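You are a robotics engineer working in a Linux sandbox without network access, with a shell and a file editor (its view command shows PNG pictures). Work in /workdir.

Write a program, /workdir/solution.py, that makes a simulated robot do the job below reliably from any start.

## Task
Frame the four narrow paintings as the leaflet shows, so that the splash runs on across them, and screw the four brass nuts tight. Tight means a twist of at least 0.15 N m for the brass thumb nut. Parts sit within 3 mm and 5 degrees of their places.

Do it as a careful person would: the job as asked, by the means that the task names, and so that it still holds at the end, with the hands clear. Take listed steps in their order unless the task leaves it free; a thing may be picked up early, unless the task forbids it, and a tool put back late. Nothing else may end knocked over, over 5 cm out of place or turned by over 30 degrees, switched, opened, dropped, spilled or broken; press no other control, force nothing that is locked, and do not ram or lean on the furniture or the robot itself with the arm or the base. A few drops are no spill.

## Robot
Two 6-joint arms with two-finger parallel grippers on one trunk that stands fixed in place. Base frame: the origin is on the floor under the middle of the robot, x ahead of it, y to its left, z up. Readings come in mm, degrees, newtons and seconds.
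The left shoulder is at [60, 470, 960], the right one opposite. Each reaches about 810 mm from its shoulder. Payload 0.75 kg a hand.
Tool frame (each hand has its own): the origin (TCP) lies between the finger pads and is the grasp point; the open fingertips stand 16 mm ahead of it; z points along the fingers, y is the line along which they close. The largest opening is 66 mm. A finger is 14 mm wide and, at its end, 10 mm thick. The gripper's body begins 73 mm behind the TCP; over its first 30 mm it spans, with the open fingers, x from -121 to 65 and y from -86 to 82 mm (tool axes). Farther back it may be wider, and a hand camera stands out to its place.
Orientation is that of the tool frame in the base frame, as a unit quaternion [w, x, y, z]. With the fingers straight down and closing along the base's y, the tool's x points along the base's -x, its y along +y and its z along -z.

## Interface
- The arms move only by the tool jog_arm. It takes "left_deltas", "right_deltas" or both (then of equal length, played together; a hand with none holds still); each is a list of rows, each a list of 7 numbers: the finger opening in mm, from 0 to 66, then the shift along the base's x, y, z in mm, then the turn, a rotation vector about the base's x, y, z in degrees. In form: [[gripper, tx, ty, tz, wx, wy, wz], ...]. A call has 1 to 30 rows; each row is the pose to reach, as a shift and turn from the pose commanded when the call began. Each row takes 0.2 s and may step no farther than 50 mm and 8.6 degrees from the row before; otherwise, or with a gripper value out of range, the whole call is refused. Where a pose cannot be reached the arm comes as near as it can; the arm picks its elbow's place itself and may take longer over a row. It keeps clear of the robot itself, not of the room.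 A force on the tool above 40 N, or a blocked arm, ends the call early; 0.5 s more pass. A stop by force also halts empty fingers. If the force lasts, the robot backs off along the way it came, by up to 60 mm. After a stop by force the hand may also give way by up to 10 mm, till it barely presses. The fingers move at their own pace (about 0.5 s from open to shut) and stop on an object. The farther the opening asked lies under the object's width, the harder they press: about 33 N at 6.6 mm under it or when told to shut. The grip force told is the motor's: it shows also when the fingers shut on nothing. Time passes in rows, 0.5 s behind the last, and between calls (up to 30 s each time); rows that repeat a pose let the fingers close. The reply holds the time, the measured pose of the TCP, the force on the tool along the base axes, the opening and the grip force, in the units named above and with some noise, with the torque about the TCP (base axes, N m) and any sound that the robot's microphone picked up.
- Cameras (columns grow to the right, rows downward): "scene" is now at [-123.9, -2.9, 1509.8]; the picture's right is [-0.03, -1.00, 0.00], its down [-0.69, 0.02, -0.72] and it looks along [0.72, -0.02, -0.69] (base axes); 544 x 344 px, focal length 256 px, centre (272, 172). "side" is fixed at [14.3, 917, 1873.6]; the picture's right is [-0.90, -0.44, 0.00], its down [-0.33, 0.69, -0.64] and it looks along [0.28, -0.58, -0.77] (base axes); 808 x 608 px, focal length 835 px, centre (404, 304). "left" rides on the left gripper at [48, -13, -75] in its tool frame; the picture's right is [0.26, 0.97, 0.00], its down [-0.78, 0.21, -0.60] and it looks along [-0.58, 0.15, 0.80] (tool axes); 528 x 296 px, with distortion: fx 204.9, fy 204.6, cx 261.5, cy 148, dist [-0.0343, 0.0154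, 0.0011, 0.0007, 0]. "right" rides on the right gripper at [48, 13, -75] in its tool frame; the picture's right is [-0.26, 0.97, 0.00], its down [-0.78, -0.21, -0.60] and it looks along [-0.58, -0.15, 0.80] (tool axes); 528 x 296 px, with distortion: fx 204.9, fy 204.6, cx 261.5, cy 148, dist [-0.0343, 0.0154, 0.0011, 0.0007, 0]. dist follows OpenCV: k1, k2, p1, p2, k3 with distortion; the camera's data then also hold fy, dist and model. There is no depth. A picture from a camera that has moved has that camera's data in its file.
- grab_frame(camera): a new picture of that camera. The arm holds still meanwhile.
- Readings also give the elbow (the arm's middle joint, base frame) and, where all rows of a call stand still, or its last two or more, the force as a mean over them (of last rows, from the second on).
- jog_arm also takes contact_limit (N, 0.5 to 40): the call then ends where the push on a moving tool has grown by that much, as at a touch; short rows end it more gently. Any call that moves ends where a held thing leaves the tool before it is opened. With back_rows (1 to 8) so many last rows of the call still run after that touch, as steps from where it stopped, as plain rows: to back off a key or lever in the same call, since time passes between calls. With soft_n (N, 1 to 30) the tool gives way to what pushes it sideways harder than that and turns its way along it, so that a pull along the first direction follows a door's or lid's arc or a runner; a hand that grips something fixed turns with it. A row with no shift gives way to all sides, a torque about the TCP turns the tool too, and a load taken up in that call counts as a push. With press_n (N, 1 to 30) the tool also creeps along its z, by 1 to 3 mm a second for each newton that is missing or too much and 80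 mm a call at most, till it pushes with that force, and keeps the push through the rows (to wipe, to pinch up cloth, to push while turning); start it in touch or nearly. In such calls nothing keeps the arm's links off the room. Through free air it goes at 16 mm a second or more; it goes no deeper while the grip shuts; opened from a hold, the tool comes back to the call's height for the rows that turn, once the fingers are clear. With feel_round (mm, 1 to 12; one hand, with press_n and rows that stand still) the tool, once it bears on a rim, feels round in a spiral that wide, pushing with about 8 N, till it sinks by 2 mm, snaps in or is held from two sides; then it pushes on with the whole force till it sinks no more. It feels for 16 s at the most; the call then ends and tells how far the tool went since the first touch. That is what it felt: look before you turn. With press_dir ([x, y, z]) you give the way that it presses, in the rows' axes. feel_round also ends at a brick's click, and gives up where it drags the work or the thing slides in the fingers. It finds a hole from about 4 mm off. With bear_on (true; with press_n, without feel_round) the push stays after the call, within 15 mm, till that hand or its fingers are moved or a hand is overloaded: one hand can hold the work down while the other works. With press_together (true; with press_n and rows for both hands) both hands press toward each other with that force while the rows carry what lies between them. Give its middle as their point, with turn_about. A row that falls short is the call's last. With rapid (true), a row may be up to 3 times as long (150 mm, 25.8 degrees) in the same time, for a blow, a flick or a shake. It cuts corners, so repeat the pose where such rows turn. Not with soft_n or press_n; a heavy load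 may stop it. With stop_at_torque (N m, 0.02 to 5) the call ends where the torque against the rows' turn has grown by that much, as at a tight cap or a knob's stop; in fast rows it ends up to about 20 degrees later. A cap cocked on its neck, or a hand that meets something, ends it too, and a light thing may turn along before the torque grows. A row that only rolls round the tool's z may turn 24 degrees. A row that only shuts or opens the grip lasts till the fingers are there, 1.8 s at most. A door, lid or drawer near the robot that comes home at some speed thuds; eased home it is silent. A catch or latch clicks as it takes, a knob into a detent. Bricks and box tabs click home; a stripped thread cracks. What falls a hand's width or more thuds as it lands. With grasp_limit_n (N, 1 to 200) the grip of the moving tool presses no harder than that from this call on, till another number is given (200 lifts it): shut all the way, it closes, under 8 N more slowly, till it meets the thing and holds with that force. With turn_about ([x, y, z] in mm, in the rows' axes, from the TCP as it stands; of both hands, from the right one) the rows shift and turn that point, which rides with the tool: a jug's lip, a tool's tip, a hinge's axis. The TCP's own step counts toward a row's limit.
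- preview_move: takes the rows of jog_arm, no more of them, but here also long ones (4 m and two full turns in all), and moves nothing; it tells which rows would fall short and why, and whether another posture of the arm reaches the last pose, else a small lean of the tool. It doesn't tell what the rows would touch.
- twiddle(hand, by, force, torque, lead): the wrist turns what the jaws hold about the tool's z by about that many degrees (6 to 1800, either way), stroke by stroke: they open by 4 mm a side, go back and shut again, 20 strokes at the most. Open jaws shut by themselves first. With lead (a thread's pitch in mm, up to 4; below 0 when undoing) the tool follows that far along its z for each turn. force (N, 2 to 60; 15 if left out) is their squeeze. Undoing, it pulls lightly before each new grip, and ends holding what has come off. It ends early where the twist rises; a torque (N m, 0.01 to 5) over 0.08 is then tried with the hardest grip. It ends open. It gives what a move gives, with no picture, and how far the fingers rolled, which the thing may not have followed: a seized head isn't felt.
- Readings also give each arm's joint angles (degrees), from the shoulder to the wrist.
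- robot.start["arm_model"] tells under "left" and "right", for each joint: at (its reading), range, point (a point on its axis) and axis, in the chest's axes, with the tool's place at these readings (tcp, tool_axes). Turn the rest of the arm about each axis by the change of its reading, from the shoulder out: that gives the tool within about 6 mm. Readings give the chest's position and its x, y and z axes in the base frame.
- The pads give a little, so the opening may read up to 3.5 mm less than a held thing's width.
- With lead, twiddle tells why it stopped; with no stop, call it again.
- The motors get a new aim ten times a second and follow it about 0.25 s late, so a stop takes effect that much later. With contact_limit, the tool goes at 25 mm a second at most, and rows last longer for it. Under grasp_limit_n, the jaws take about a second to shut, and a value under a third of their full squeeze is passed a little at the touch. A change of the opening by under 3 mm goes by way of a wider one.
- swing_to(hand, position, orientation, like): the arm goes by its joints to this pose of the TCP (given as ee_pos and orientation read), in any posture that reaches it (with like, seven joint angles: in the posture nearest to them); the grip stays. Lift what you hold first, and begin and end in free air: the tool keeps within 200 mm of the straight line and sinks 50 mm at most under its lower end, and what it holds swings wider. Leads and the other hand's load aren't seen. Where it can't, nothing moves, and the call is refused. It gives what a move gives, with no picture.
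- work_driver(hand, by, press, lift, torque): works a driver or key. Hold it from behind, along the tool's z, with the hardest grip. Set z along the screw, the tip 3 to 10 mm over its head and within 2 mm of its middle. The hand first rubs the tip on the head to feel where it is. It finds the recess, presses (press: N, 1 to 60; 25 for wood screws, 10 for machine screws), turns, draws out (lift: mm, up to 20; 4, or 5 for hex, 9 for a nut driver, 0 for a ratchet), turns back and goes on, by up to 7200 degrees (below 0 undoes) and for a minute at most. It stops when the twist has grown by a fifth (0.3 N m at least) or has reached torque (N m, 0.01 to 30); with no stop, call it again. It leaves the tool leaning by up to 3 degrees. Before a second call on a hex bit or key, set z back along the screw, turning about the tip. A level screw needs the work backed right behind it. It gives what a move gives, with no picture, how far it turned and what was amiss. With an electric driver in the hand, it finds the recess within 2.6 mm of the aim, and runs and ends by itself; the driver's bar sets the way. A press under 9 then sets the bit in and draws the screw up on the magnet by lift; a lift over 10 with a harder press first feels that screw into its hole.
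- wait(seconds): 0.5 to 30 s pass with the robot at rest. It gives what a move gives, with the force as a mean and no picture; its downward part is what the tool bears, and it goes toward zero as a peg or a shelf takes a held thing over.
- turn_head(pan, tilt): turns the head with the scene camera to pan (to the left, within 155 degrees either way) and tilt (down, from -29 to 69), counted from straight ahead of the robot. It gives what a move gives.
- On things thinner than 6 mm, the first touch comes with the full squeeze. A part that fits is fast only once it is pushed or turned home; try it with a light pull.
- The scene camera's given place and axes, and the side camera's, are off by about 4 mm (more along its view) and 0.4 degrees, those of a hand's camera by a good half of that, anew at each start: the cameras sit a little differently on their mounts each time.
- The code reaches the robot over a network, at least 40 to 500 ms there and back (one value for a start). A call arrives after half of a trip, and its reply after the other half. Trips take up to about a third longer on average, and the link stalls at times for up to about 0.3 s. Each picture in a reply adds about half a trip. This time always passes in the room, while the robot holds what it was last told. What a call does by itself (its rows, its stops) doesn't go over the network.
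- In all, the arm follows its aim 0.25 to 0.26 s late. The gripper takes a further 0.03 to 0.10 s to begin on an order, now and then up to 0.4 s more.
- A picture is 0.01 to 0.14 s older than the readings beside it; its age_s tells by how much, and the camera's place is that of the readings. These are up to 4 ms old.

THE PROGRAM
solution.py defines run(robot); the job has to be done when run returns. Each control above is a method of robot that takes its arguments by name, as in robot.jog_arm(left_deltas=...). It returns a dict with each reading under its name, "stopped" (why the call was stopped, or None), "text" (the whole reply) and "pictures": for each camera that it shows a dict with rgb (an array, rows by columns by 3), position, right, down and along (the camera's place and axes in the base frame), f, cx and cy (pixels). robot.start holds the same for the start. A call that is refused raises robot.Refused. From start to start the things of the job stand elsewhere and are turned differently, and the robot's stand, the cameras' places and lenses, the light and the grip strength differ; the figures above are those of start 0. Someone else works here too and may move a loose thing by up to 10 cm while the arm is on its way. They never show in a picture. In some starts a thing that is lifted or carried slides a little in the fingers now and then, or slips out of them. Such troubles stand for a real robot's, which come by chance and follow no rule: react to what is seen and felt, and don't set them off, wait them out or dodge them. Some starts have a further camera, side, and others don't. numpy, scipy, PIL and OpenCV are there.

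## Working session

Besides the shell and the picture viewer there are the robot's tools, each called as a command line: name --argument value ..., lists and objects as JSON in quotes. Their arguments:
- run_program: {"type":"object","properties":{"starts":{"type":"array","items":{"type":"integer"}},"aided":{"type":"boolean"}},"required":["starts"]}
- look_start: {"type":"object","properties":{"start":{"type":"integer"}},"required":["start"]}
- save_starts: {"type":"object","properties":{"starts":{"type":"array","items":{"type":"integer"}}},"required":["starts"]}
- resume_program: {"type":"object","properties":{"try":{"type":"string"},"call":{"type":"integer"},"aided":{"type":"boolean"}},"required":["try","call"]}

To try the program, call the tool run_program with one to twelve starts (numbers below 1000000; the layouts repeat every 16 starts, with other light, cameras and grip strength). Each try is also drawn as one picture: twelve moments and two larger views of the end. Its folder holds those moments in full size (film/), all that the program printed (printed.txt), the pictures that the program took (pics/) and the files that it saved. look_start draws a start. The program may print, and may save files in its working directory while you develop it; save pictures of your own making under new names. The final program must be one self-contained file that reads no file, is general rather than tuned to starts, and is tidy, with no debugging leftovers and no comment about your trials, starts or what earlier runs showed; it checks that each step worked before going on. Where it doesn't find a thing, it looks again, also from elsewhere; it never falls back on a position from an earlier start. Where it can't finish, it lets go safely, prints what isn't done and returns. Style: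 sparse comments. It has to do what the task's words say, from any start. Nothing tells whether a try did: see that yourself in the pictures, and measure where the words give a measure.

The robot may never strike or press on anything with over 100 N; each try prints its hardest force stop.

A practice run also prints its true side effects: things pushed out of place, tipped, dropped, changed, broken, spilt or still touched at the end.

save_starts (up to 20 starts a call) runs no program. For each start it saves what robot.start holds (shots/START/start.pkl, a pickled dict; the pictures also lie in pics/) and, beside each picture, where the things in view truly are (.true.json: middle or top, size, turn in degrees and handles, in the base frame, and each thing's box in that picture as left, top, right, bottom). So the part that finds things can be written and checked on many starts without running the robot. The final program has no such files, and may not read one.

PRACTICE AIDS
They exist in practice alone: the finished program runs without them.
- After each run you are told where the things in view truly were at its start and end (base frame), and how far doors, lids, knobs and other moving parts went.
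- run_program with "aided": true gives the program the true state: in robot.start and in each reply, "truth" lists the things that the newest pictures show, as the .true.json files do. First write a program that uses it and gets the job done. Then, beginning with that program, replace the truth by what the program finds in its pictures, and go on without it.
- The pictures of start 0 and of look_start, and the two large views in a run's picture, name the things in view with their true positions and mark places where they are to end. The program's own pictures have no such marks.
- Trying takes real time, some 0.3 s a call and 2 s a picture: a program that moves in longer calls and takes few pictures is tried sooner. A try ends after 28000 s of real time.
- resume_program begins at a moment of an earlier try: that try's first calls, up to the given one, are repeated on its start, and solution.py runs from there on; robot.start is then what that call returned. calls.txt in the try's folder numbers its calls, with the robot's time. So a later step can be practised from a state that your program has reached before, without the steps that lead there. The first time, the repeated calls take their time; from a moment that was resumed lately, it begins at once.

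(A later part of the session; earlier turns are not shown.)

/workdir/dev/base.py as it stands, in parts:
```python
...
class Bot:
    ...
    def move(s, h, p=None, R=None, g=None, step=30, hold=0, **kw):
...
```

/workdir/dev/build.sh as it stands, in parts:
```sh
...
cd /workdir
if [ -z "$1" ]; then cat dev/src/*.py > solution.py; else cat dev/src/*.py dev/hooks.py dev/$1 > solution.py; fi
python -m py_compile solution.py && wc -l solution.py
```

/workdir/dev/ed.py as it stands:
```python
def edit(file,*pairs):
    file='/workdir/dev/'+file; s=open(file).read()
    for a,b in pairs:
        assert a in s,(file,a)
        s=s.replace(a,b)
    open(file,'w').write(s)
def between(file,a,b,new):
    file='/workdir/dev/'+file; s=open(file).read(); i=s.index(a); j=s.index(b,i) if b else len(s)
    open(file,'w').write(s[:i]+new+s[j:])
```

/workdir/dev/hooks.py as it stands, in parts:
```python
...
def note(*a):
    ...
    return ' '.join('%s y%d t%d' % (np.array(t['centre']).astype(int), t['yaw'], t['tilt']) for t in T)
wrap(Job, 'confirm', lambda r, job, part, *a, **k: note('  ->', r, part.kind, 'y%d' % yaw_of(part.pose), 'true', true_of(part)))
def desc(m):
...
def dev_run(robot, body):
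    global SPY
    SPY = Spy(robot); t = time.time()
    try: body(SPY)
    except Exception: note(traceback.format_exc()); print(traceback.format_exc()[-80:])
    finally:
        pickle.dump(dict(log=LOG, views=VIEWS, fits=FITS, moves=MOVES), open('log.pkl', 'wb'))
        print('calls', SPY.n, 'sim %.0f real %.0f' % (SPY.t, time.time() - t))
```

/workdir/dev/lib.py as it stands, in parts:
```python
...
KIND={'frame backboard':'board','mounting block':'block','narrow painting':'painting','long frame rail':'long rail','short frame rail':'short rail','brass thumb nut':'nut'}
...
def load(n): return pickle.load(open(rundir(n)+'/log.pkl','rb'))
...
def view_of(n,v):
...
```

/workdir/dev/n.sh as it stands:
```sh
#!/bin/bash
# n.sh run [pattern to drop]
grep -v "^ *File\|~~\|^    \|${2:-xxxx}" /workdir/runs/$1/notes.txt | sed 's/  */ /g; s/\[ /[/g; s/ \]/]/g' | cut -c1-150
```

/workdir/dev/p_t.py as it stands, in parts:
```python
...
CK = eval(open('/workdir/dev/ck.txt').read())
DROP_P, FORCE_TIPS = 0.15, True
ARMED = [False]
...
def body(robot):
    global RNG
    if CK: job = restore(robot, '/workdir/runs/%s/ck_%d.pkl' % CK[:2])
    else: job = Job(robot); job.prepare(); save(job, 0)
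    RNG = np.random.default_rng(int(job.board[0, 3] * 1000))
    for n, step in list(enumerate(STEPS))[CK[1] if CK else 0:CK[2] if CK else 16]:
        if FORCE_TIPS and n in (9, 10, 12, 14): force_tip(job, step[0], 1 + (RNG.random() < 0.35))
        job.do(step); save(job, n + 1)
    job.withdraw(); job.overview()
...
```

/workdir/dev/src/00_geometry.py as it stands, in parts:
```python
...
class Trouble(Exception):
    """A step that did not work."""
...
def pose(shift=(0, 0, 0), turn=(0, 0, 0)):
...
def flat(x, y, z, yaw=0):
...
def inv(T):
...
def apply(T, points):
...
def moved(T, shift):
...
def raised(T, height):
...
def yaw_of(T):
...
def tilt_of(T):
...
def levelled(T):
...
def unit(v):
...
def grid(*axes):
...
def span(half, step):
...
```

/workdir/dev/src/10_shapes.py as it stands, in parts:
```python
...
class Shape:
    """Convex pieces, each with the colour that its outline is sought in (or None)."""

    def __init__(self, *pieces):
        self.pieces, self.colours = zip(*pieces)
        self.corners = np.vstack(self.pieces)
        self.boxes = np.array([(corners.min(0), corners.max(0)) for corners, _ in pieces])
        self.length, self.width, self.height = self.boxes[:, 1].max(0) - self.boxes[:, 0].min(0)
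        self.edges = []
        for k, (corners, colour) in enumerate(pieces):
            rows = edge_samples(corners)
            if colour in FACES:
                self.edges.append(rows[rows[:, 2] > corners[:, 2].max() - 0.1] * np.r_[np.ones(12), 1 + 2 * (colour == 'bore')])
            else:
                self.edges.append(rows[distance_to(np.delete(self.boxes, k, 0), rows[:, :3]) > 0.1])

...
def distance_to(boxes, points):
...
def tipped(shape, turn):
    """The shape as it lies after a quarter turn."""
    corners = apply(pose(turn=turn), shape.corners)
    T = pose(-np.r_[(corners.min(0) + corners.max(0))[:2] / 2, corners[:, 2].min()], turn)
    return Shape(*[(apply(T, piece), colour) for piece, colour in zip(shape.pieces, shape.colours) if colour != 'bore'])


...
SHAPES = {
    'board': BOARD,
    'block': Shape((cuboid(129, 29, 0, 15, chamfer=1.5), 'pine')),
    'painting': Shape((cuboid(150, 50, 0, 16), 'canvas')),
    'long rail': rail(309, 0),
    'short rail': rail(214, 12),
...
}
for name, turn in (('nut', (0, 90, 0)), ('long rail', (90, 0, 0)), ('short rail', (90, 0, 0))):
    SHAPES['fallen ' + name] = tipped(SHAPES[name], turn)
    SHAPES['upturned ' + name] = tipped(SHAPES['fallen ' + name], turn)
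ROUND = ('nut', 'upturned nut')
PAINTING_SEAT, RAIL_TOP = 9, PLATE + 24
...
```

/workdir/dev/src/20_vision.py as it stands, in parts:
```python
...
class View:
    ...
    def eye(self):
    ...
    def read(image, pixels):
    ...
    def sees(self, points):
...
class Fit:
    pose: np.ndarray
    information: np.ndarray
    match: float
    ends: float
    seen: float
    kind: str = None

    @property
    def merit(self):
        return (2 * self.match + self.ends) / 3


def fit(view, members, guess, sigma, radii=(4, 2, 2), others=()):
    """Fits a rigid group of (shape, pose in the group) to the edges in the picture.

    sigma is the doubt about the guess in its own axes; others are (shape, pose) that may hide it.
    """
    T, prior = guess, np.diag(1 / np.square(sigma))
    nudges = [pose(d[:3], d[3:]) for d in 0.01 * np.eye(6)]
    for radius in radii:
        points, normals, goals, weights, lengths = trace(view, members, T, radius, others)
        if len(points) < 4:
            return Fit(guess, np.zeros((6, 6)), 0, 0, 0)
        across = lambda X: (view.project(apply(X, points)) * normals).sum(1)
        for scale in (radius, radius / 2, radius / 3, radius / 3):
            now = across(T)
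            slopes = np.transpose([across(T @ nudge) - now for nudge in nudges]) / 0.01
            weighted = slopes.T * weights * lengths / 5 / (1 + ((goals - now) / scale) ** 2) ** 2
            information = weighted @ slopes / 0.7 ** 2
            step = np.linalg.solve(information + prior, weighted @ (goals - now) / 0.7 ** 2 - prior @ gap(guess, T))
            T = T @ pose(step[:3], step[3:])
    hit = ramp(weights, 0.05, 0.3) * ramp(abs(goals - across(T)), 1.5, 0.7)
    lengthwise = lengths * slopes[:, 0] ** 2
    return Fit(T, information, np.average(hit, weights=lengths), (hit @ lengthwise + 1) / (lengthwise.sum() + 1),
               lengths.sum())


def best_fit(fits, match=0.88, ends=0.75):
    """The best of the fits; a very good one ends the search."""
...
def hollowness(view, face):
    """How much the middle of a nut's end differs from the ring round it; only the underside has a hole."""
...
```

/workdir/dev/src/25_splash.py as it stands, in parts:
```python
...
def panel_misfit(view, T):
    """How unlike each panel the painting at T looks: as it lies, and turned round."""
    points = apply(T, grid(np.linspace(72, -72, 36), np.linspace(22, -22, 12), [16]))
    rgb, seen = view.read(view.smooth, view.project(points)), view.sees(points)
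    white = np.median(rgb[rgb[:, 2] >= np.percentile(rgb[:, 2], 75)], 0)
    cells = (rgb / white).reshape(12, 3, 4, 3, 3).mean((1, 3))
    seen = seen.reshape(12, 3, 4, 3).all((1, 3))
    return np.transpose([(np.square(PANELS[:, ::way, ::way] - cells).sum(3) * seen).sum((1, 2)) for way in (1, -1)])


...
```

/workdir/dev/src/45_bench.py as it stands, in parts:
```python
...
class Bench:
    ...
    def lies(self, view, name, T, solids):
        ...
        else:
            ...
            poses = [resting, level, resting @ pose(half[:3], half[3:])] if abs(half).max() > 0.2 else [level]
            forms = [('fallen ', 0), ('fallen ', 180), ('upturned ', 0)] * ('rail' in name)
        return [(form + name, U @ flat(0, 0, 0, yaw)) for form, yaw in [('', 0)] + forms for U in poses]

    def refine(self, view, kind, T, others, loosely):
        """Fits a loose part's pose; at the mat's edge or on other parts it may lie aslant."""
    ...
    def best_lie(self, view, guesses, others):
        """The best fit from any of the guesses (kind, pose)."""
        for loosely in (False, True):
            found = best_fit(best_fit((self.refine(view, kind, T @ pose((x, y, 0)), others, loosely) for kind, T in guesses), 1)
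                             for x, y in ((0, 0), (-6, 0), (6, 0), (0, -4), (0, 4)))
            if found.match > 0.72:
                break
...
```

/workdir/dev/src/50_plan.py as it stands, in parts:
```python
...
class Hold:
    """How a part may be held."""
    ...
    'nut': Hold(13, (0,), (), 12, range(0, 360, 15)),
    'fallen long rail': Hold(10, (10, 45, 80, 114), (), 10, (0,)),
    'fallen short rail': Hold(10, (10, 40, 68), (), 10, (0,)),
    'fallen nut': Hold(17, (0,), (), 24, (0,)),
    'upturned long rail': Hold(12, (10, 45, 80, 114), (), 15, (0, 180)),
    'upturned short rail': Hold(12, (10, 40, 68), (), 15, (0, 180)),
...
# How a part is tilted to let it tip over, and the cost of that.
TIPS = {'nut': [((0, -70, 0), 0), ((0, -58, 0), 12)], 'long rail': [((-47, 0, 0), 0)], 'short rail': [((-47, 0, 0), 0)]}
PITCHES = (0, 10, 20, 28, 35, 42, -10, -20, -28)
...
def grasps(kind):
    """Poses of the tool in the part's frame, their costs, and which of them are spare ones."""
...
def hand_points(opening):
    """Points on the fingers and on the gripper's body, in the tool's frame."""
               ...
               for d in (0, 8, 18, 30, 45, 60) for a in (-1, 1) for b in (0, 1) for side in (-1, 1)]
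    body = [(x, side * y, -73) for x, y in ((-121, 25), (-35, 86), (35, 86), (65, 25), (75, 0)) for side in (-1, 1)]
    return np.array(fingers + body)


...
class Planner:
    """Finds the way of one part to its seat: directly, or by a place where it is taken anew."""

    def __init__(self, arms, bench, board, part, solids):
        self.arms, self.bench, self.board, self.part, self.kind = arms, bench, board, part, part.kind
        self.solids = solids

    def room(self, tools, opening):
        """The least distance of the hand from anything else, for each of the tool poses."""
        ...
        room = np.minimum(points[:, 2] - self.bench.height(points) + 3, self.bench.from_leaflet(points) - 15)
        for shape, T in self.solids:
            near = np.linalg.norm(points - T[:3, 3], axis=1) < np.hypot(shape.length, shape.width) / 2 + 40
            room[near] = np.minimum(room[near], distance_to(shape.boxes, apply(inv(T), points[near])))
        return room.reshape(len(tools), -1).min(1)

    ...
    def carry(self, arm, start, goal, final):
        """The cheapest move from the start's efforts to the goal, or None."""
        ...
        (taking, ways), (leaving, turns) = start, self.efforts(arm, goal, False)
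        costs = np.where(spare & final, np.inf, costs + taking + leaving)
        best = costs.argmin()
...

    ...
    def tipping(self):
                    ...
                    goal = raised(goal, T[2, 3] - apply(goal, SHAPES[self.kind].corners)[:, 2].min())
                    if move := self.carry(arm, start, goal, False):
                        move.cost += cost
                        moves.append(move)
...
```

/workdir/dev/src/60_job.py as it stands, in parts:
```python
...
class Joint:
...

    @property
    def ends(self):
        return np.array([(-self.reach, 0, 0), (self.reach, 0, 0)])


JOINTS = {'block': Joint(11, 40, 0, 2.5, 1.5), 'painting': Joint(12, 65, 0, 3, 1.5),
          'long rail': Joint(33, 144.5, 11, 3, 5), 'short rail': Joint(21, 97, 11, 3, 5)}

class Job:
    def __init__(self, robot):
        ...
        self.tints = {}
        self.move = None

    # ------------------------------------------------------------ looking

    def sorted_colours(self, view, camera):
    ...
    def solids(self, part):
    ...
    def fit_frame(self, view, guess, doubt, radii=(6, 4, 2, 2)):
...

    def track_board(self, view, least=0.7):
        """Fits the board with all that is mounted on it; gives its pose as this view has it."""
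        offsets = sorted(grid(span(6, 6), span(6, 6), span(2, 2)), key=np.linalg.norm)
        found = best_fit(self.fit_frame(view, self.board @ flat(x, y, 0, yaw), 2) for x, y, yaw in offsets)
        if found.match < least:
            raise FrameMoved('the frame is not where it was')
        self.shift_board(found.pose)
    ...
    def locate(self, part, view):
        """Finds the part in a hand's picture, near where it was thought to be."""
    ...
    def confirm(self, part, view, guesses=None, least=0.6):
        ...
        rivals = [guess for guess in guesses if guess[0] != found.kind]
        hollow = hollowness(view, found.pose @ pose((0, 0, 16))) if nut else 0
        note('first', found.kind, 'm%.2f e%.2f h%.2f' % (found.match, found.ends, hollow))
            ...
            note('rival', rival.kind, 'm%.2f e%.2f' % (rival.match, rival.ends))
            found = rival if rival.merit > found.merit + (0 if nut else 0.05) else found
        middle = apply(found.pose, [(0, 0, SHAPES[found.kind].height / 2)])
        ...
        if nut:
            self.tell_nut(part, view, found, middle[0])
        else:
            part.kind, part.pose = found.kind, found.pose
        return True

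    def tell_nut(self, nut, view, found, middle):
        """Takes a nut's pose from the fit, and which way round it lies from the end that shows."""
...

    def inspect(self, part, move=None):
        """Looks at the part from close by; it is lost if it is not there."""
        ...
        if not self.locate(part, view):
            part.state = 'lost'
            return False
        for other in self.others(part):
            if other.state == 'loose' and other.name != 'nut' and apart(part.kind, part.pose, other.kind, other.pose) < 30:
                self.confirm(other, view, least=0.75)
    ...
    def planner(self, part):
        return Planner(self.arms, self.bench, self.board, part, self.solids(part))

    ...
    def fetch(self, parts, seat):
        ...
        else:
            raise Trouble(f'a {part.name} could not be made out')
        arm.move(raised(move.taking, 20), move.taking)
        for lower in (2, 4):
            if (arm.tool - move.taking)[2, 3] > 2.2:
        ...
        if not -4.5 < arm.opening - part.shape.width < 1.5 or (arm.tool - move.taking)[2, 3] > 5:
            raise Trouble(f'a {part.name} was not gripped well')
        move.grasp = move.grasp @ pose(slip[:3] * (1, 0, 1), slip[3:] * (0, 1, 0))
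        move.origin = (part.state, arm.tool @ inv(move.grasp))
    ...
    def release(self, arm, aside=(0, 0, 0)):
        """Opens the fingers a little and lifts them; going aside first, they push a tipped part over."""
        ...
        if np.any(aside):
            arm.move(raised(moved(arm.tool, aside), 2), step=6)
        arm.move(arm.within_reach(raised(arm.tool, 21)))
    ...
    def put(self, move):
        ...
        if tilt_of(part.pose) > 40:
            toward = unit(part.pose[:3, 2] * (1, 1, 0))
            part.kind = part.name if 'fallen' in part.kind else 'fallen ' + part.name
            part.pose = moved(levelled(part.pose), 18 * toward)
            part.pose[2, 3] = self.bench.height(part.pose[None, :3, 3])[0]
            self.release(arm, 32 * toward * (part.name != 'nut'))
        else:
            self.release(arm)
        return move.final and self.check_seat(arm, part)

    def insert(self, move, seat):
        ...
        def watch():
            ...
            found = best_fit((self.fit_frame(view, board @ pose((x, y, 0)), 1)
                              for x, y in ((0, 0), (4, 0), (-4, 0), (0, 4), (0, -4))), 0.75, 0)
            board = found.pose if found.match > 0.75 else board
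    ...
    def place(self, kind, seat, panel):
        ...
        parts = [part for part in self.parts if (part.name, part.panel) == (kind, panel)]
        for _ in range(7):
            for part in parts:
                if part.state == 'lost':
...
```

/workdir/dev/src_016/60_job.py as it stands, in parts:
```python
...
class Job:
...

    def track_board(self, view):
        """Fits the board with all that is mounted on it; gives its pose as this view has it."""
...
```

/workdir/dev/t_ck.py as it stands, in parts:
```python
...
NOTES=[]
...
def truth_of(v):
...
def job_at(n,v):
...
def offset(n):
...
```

```bash
cd /workdir; python - <<'E'
exec(open('dev/ed.py').read())
edit('src/20_vision.py',("""    lengthwise = lengths * slopes[:, 0] ** 2
    return Fit(T, information, np.average(hit, weights=lengths), (hit @ lengthwise + 1) / (lengthwise.sum() + 1),
               lengths.sum())
""","""    telling = lengths[:, None] * slopes[:, :2] ** 2
    ends = ((hit @ telling + 1) / (telling.sum(0) + 1)).min()
    return Fit(T, information, np.average(hit, weights=lengths), ends, lengths.sum())
"""),("    match: float\n    ends: float\n    seen: float\n","    match: float  # the share of the outline that the picture has\n    ends: float  # the same for the edges that fix it lengthwise or crosswise, whichever is less\n    seen: float  # the outline's length in pixels\n"))
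edit('src/10_shapes.py',("    def __init__(self, *pieces):\n","    def __init__(self, *pieces, upright=np.eye(4)):\n        self.upright = upright\n"),
("""    return Shape(*[(apply(T, piece), colour) for piece, colour in zip(shape.pieces, shape.colours) if colour != 'bore'])
""","""    pieces = [(apply(T, piece), colour) for piece, colour in zip(shape.pieces, shape.colours) if colour != 'bore']
    return Shape(*pieces, upright=T @ shape.upright)
"""),("for name, turn in (('nut', (0, 90, 0)), ('long rail', (90, 0, 0)), ('short rail', (90, 0, 0))):\n","for name in ('block', 'long rail', 'short rail', 'nut'):\n    turn = (0, 90, 0) if name == 'nut' else (90, 0, 0)\n"),
("ROUND = (","HOLES = {'block': (-40, 40), 'nut': (0,)}  # where the underside has blind holes\nROUND = ("))
edit('src/45_bench.py',("forms = [('fallen ', 0), ('fallen ', 180), ('upturned ', 0)] * ('rail' in name)","forms = [('fallen ', 0), ('fallen ', 180), ('upturned ', 0)][:{'painting': 0, 'block': 1}.get(name)]"),
("""        for loosely in (False, True):
            found = best_fit(best_fit((self.refine(view, kind, T @ pose((x, y, 0)), others, loosely) for kind, T in guesses), 1)
                             for x, y in ((0, 0), (-6, 0), (6, 0), (0, -4), (0, 4)))
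""","""        shifts = [(0, 0), (-6, 0), (6, 0), (0, -4), (0, 4)] + [(x, 0) for x in (-14, 14, -22, 22) if 'nut' not in guesses[0][0]]
        for loosely in (False, True):
            found = best_fit(best_fit((self.refine(view, kind, T @ pose((x, y, 0)), others, loosely) for kind, T in guesses), 1)
                             for x, y in shifts)
"""))
edit('src/50_plan.py',("    'fallen long rail': Hold(10,","    'fallen block': Hold(14, (0, 27), (), 10, (0,)),\n    'fallen long rail': Hold(15,"),("'fallen short rail': Hold(10,","'fallen short rail': Hold(15,"),
("    'upturned long rail'","    'upturned block': Hold(11, (0, 27), (), 12, (0, 180)),\n    'upturned long rail'"),
("TIPS = {'nut': [((0, -70, 0), 0), ((0, -58, 0), 12)], 'long rail': [((-47, 0, 0), 0)], 'short rail': [((-47, 0, 0), 0)]}","TIPS = {'nut': [((0, -70, 0), 0), ((0, -58, 0), 12)], **dict.fromkeys(('block', 'long rail', 'short rail'), [((-47, 0, 0), 0)])}"),
("""    body = [(x, side * y, -73) for x, y in ((-121, 25), (-35, 86), (35, 86), (65, 25), (75, 0)) for side in (-1, 1)]
""","""    body = [(x, side * np.interp(x, (-121, -35, 35, 65, 75), (25, 86, 86, 25, 0)), -73)
            for x in (-121, -78, -35, 0, 35, 50, 65, 75) for side in (-1, 1)]
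"""),
("""        for shape, T in self.solids:
            near = np.linalg.norm(points - T[:3, 3], axis=1) < np.hypot(shape.length, shape.width) / 2 + 40
            room[near] = np.minimum(room[near], distance_to(shape.boxes, apply(inv(T), points[near])))
""","""        margin = np.tile(15 * (hand_points(opening)[:, 2] < -70), len(tools))
        for shape, T in self.solids:
            near = np.linalg.norm(points - T[:3, 3], axis=1) < np.hypot(shape.length, shape.width) / 2 + 50
            room[near] = np.minimum(room[near], distance_to(shape.boxes, apply(inv(T), points[near])) - margin[near])
"""),
("""                    if move := self.carry(arm, start, goal, False):
""","""                    move = self.carry(arm, start, goal, False)
                    if move and self.room(moved(move.goal @ move.grasp, move.shove)[None], 30)[0] > 0:
"""),
("""    @property
    def taking(self):""","""    @property
    def shove(self):
        \"\"\"How the opened fingers go to push a tilted part over.\"\"\"
        return 32 * unit(self.goal[:3, 2] * (1, 1, 0)) * (tilt_of(self.goal) > 40 and self.part.name != 'nut')

    @property
    def taking(self):"""),
("    def __init__(self, arms, bench, board, part, solids):\n","    def __init__(self, arms, bench, board, part, solids, whim):\n"),
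("        self.solids = solids\n","        self.solids = solids\n        self.whims = whim * np.random.default_rng(whim).random(len(grasps(self.kind)[0]))\n"),
("costs + taking + leaving)","costs + self.whims + taking + leaving)"))
edit('src/60_job.py',("return Planner(self.arms, self.bench, self.board, part, self.solids(part))","return Planner(self.arms, self.bench, self.board, part, self.solids(part), max(0, self.setbacks - 1))"),
("        self.move = None\n\n    # ---","        self.move = None\n        self.setbacks = 0\n\n    # ---"),
("        for _ in range(7):\n            try:","        for self.setbacks in range(8):\n            try:"),
("""            toward = unit(part.pose[:3, 2] * (1, 1, 0))
            part.kind = part.name if 'fallen' in part.kind else 'fallen ' + part.name
            part.pose = moved(levelled(part.pose), 18 * toward)
            part.pose[2, 3] = self.bench.height(part.pose[None, :3, 3])[0]
            self.release(arm, 32 * toward * (part.name != 'nut'))
        else:
            self.release(arm)
""","""            part.kind = part.name if 'fallen' in part.kind else 'fallen ' + part.name
            part.pose = moved(levelled(part.pose), 18 * unit(part.pose[:3, 2] * (1, 1, 0)))
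            part.pose[2, 3] = self.bench.height(part.pose[None, :3, 3])[0]
        self.release(arm, move.shove)
"""),
("arm.move(raised(moved(arm.tool, aside), 2), step=6)","arm.move(raised(moved(arm.tool, aside), -2), step=6)"),
("""        offsets = sorted(grid(span(6, 6), span(6, 6), span(2, 2)), key=np.linalg.norm)
        found = best_fit(self.fit_frame(view, self.board @ flat(x, y, 0, yaw), 2) for x, y, yaw in offsets)
        if found.match < least:
""","""        for reach, turn in ((6, 2), (18, 4)):
            offsets = sorted(grid(span(reach, 6), span(reach, 6), span(turn, turn)), key=np.linalg.norm)
            found = best_fit(self.fit_frame(view, self.board @ flat(x, y, 0, yaw), 2) for x, y, yaw in offsets)
            if found.match > 0.8 and found.ends > 0.65:
                break
        if found.match < 0.7 or found.ends < 0.5:
"""),("def track_board(self, view, least=0.7):","def track_board(self, view):"),
("""        if nut:
            self.tell_nut(part, view, found, middle[0])
        else:
            part.kind, part.pose = found.kind, found.pose
        return True
""","""        if part.name in HOLES:
            self.tell_way_up(part, view, found)
        part.kind, part.pose = found.kind, found.pose
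        if nut:
            part.pose = flat(*middle[0] - (0, 0, part.shape.height / 2), yaw_of(found.pose))
        return True
"""),
("hollow = hollowness(view, found.pose @ pose((0, 0, 16))) if nut else 0","hollow = hollowness(view, found.pose @ pose((0, 0, 16))) if nut else 0"))
between('src/60_job.py',"    def tell_nut(self","    def inspect(self",'''    def tell_way_up(self, part, view, found):
        """Corrects the fit of a block or nut by whether the face that shows has the underside's holes."""
        T, height = found.pose @ SHAPES[found.kind].upright, SHAPES[part.name].height
        facing = T[:3, 2] @ unit(view.eye - T[:3, 3])
        spots = [T @ pose((x, 0, height * (facing > 0))) for x in HOLES[part.name]]
        hollows = [hollowness(view, spot) for spot in spots if abs(facing) > 0.3 and view.sees(spot[:3, 3])]
        note('face %.2f' % facing, np.round(hollows, 2))
        reverse = (min(hollows) > 0.25) == (facing > 0) if hollows else T[:3, 2] @ (part.pose @ part.shape.upright)[:3, 2] < 0
        if reverse and 'fallen' in found.kind:
            found.pose = found.pose @ flat(0, 0, 0, 180)
        elif reverse:
            found.kind = 'upturned ' + part.name if found.kind == part.name else part.name

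''')
edit('src/25_splash.py',("cells = (rgb / white)","cells = (rgb / (white + 1))"))
edit('hooks.py',("note('  ->', r,","note('  =>', r,"))
open('dev/t_fr.py','w').write('''# frame tracking on logged hand views against the truth
exec(open('/workdir/dev/t_ck.py').read())
import time
for s in sys.argv[2:]:
    n=(int(sys.argv[1]),int(s)); L=load(n); off=offset(n); rows=[]
    calls={f['n'] for f in L['fits'] if f['members'][0][0]=='board' and f['sigma'][0]==2}
    for v in L['views']:
        b=[t for t in truth_of(v) if 'board' in t['name']]
        if v['n'] not in calls or not b: continue
        job=job_at(n,v); w=view_of(n,v); fits=[]; old=job.fit_frame
        held=[f for f in L['fits'] if f['n']==v['n'] and f['sigma'][1]==0.3]
        for p in job.parts:
            if p.state=='held' and held: f=max(held,key=lambda f:f['match']); p.pose=f['pose']@f['members'][0][1]
        job.fit_frame=lambda *a:(fits.append(old(*a)),fits[-1])[1]
        t0=time.time()
        try: job.track_board(w); ok=True
        except Trouble: ok=False
        f=max(fits,key=lambda f:f.merit); e=np.linalg.norm(f.pose[:2,3]-off[:2]-b[0]['centre'][:2]); rows.append((f.match,f.ends,e))
        if not ok or e>3 or f.ends<.7 or len(fits)>27: print(s,v['n'],ok,'m%.2f e%.2f err %.1f'%rows[-1],len(fits),'%.0fs'%(time.time()-t0))
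    print(s,len(rows),'medians',np.median(rows,0))
''')
E
ls runs/022_start5{3,4,6}/log.pkl; timeout 550 python -u dev/t_fr.py 22 51 52 53 54 56 75
```

```text
runs/022_start53/log.pkl
runs/022_start54/log.pkl
runs/022_start56/log.pkl
51 366 True m0.93 e0.85 err 1.3 59 11s
51 24 medians [0.95 0.92 0.78]
52 227 False m0.82 e0.47 err 0.9 174 23s
52 22 medians [0.93 0.89 0.49]
53 170 True m0.88 e0.65 err 0.3 27 4s
53 183 True m0.75 e0.77 err 0.6 174 19s
53 405 True m0.80 e0.70 err 0.5 174 29s
53 22 medians [0.91 0.86 0.53]
54 24 medians [0.93 0.9  0.55]
56 22 medians [0.92 0.88 0.69]
75 4 medians [0.95 0.92 0.44]
```

```bash
cd /workdir; python - <<'E'
exec(open('dev/ed.py').read())
edit('src/60_job.py',("        if found.match < 0.7 or found.ends < 0.5:\n","        if found.match < 0.7 or found.merit < 0.65:\n"),("(0, 4), (0, -4))), 0.75, 0)","(0, 4), (0, -4))), 0.75, 0.5)"))
open('dev/t_one.py','w').write('''# t_one.py run start:call:name ... : locate again from scratch
exec(open('/workdir/dev/t_ck.py').read())
import time
for a in sys.argv[2:]:
    s,c,name=a.split(':'); n=(int(sys.argv[1]),int(s)); v=min(load(n)['views'],key=lambda v:abs(v['n']-int(c)-.1)); job=job_at(n,v); w=view_of(n,v); off=offset(n)
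    aim=apply(v['tool'],(-25,0,100 if v['opening']>65 and v['tool'][2,3]>830 else 30))
    part=min((p for p in job.parts if name in p.kind and p.state!='mounted'),key=lambda p:np.linalg.norm((p.pose[:3,3]-aim)[:2])-99*(p.state=='lost'))
    part.state='lost'; NOTES.clear(); t0=time.time(); ok=job.locate(part,w); mid=apply(part.pose,(0,0,part.shape.height/2))-off
    t=min((t for t in truth_of(v) if KIND.get(t['name'])==part.name),key=lambda t:np.linalg.norm(t['centre']-mid))
    print(a,ok,part.kind,(mid-t['centre']).round(),'y%d/%d t%d/%d'%(yaw_of(part.pose),t['yaw'],tilt_of(part.pose),t['tilt']),'%.0fs'%(time.time()-t0),[x for x in NOTES if x[:4]!='seen'])
''')
E
timeout 500 python dev/t_one.py 22 52:331:long 52:336:long 75:110:block 75:98:block 51:434:long 51:449:long 51:462:long 51:358:long; for s in 51 53 54; do echo == $s; dev/n.sh 022_start$s " fit \|spread\|CHECK\|cal \|\] > \| [dw]$\|first \|seen \|plan \|put \|rival\|grip [0-9]" | awk '/DROP|TRIAL|TROUBLE|try /{p=3} p>0{print; p--}' | grep -v "^Traceb" | cut -c1-100| head -$([ $s = 51 ] && echo 12 || echo 30); done
```

```text
52:331:long True long rail [-0.  0.  0.] y88/-91 t0/0 1s ['first long rail m0.99 e0.99 h0.00']
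52:336:long True long rail [ 0.  0. -1.] y88/-91 t0/0 2s ['first long rail m0.87 e0.88 h0.00', 'rival upturned long rail m0.91 e0.92']
75:110:block True fallen block [ 4.  2. -3.] y35/-145 t3/90 3s ['first block m0.56 e0.57 h0.00', 'rival fallen block m0.94 e0.76', 'face -0.10 []']
75:98:block True block [-0. -1. -0.] y38/-142 t36/34 0s ['first block m0.98 e0.85 h0.00', 'face 0.71 [0.01 0.01]']
51:434:long True fallen long rail [ 0.  0. -0.] y82/83 t0/90 1s ['first long rail m0.81 e0.44 h0.00', 'rival fallen long rail m0.99 e0.90']
51:449:long True fallen long rail [ 1. -0.  0.] y150/150 t0/90 1s ['first long rail m0.80 e0.52 h0.00', 'rival fallen long rail m0.98 e0.97']
51:462:long True fallen long rail [ 1. -1.  0.] y120/120 t0/90 1s ['first long rail m0.81 e0.53 h0.00', 'rival fallen long rail m0.98 e0.92']
51:358:long True long rail [0. 1. 0.] y89/90 t0/0 0s ['first long rail m1.00 e1.00 h0.00']
== 51
[48 110] TROUBLE the right arm stopped in row 7 (right hand): the held thing left the tool; the comm
[53 118] try block [593. -310. 746.]
[55 122] -> True block y67 true [593 -310 753] y67 t0
[57 124] -> True block y67 true [593 -310 753] y67 t0
[85 167] DROP at [355. -137. 820.]
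[87 169] TROUBLE forced drop
[92 177] try block [353. -189. 752.]
[94 181] -> True block y35 true [352 -189 759] y-144 t0
[96 183] -> True block y36 true [352 -189 759] y-144 t0
[167 283] DROP at [389. 236. 820.]
[169 285] TROUBLE forced drop
[174 293] try painting [398. 295. 746.]
== 53
[96 202] DROP at [384. -400. 817.]
[98 204] TROUBLE forced drop
[103 211] try block [406. -491. 740.]
[105 214] -> True block y149 true [405 -497 751] y-30 t4
[105 214] -> True short rail y0 true [423 -420 758] y0 t0
[155 300] TROUBLE the left arm stopped in row 9 (left hand): the held thing left the tool; the comma
[160 308] try painting [413. 256. 746.]
[162 318] -> True painting y92 true [405 256 754] y3 t0
[162 318] wrong panel [8.1 7.8 4.8 7.3 5.7 3.3 7.8 5.1]
[250 490] DROP at [499. 192. 817.]
[252 492] TROUBLE forced drop
[257 500] try painting [560. 262. 746.]
[260 511] -> True painting y58 true [555 264 754] y-31 t0
[262 514] -> True painting y59 true [555 264 754] y-31 t0
[319 608] TRIAL long rail 1
[321 613] -> True long rail y89 true [602 -5 758] y-90 t0
[323 617] -> True long rail y89 true [602 -5 758] y-90 t0
[334 638] try long rail [461. -508. 740.]
[336 640] -> True fallen long rail y0 true [457 -517 750] y-180 t90
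[338 644] -> True fallen long rail y0 true [457 -517 750] y-180 t90
[369 704] DROP at [452. -496. 800.]
[371 707] TROUBLE forced drop
[376 714] try long rail [456. -471. 740.]
[378 718] -> True long rail y178 true [455 -477 752] y179 t0
[380 720] -> True long rail y178 true [455 -477 752] y179 t0
[385 728] DROP at [392. -365. 829.]
[387 731] TROUBLE forced drop
[392 738] try long rail [386. -338. 746.]
[394 742] -> False long rail y0 true [472 -426 758] y-172 t0
[394 742] -> True long rail y8 true [472 -426 758] y-172 t0
== 54
[48 107] DROP at [327. -165. 823.]
[50 109] TROUBLE forced drop
[55 117] try block [330. -220. 746.]
[57 121] -> True block y88 true [322 -216 757] y-91 t3
[60 128] -> True block y88 true [322 -216 757] y-91 t3
[106 207] DROP at [408. -21. 822.]
[108 209] TROUBLE forced drop
[113 217] try block [464. -59. 752.]
[115 222] -> True block y2 true [451 -59 759] y-177 t0
[115 222] -> True long rail y90 true [552 -5 758] y-90 t0
[228 387] DROP at [372. -35. 813.]
[230 390] TROUBLE forced drop
[241 409] try painting [417. -16. 752.]
[243 419] -> True painting y6 true [402 -18 769] y-84 t22
[245 422] -> True painting y6 true [402 -18 769] y-84 t22
[346 577] TRIAL long rail 1
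[349 586] -> True long rail y89 true [602 -5 758] y-90 t0
[351 590] -> True long rail y89 true [602 -5 758] y-90 t0
[364 611] try long rail [457. 235. 746.]
[366 615] -> True fallen long rail y-30 true [450 230 756] y-30 t90
[368 618] -> True fallen long rail y-30 true [450 230 756] y-30 t90
[373 627] DROP at [455. 244. 821.]
[375 629] TROUBLE forced drop
[380 636] try long rail [459. 232. 746.]
[382 640] -> True fallen long rail y-30 true [449 228 756] y-30 t90
[384 644] -> True fallen long rail y-30 true [449 228 756] y-30 t90
[473 791] TROUBLE a long rail does not stay in its place
[479 801] -> False long rail y-30 true [447 258 756] y-30 t90
[479 801] -> True fallen long rail y-30 true [447 258 756] y-30 t90
[497 835] DROP at [463. 279. 825.]
```

```bash
cd /workdir; python - <<'E'
exec(open('dev/ed.py').read())
edit('src/60_job.py',("found.merit + (0 if nut else 0.05)","found.merit + (0 if nut else 0.1)"),
("""        else:
            raise Trouble(f'a {part.name} could not be made out')
""","""        else:
            part.state = 'lost'
            raise Trouble(f'a {part.name} could not be made out')
"""),
("""            raise Trouble(f'a {part.name} was not gripped well')
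""","""            part.state = 'lost'
            raise Trouble(f'a {part.name} was not gripped well')
"""))
edit('p_t.py',("n in (9, 10, 12, 14): force_tip","n in (3, 9, 10, 12, 14) and RNG.random() < 0.6: force_tip"),("DROP_P, FORCE_TIPS = 0.15","DROP_P, FORCE_TIPS = 0.12"))
edit('hooks.py',("print(traceback.format_exc()[-80:])","print(traceback.format_exc()[-45:].strip())"))
E
dev/ck.sh p_t.py; cp -r dev/src dev/src_023
```

```text
(no output)
```

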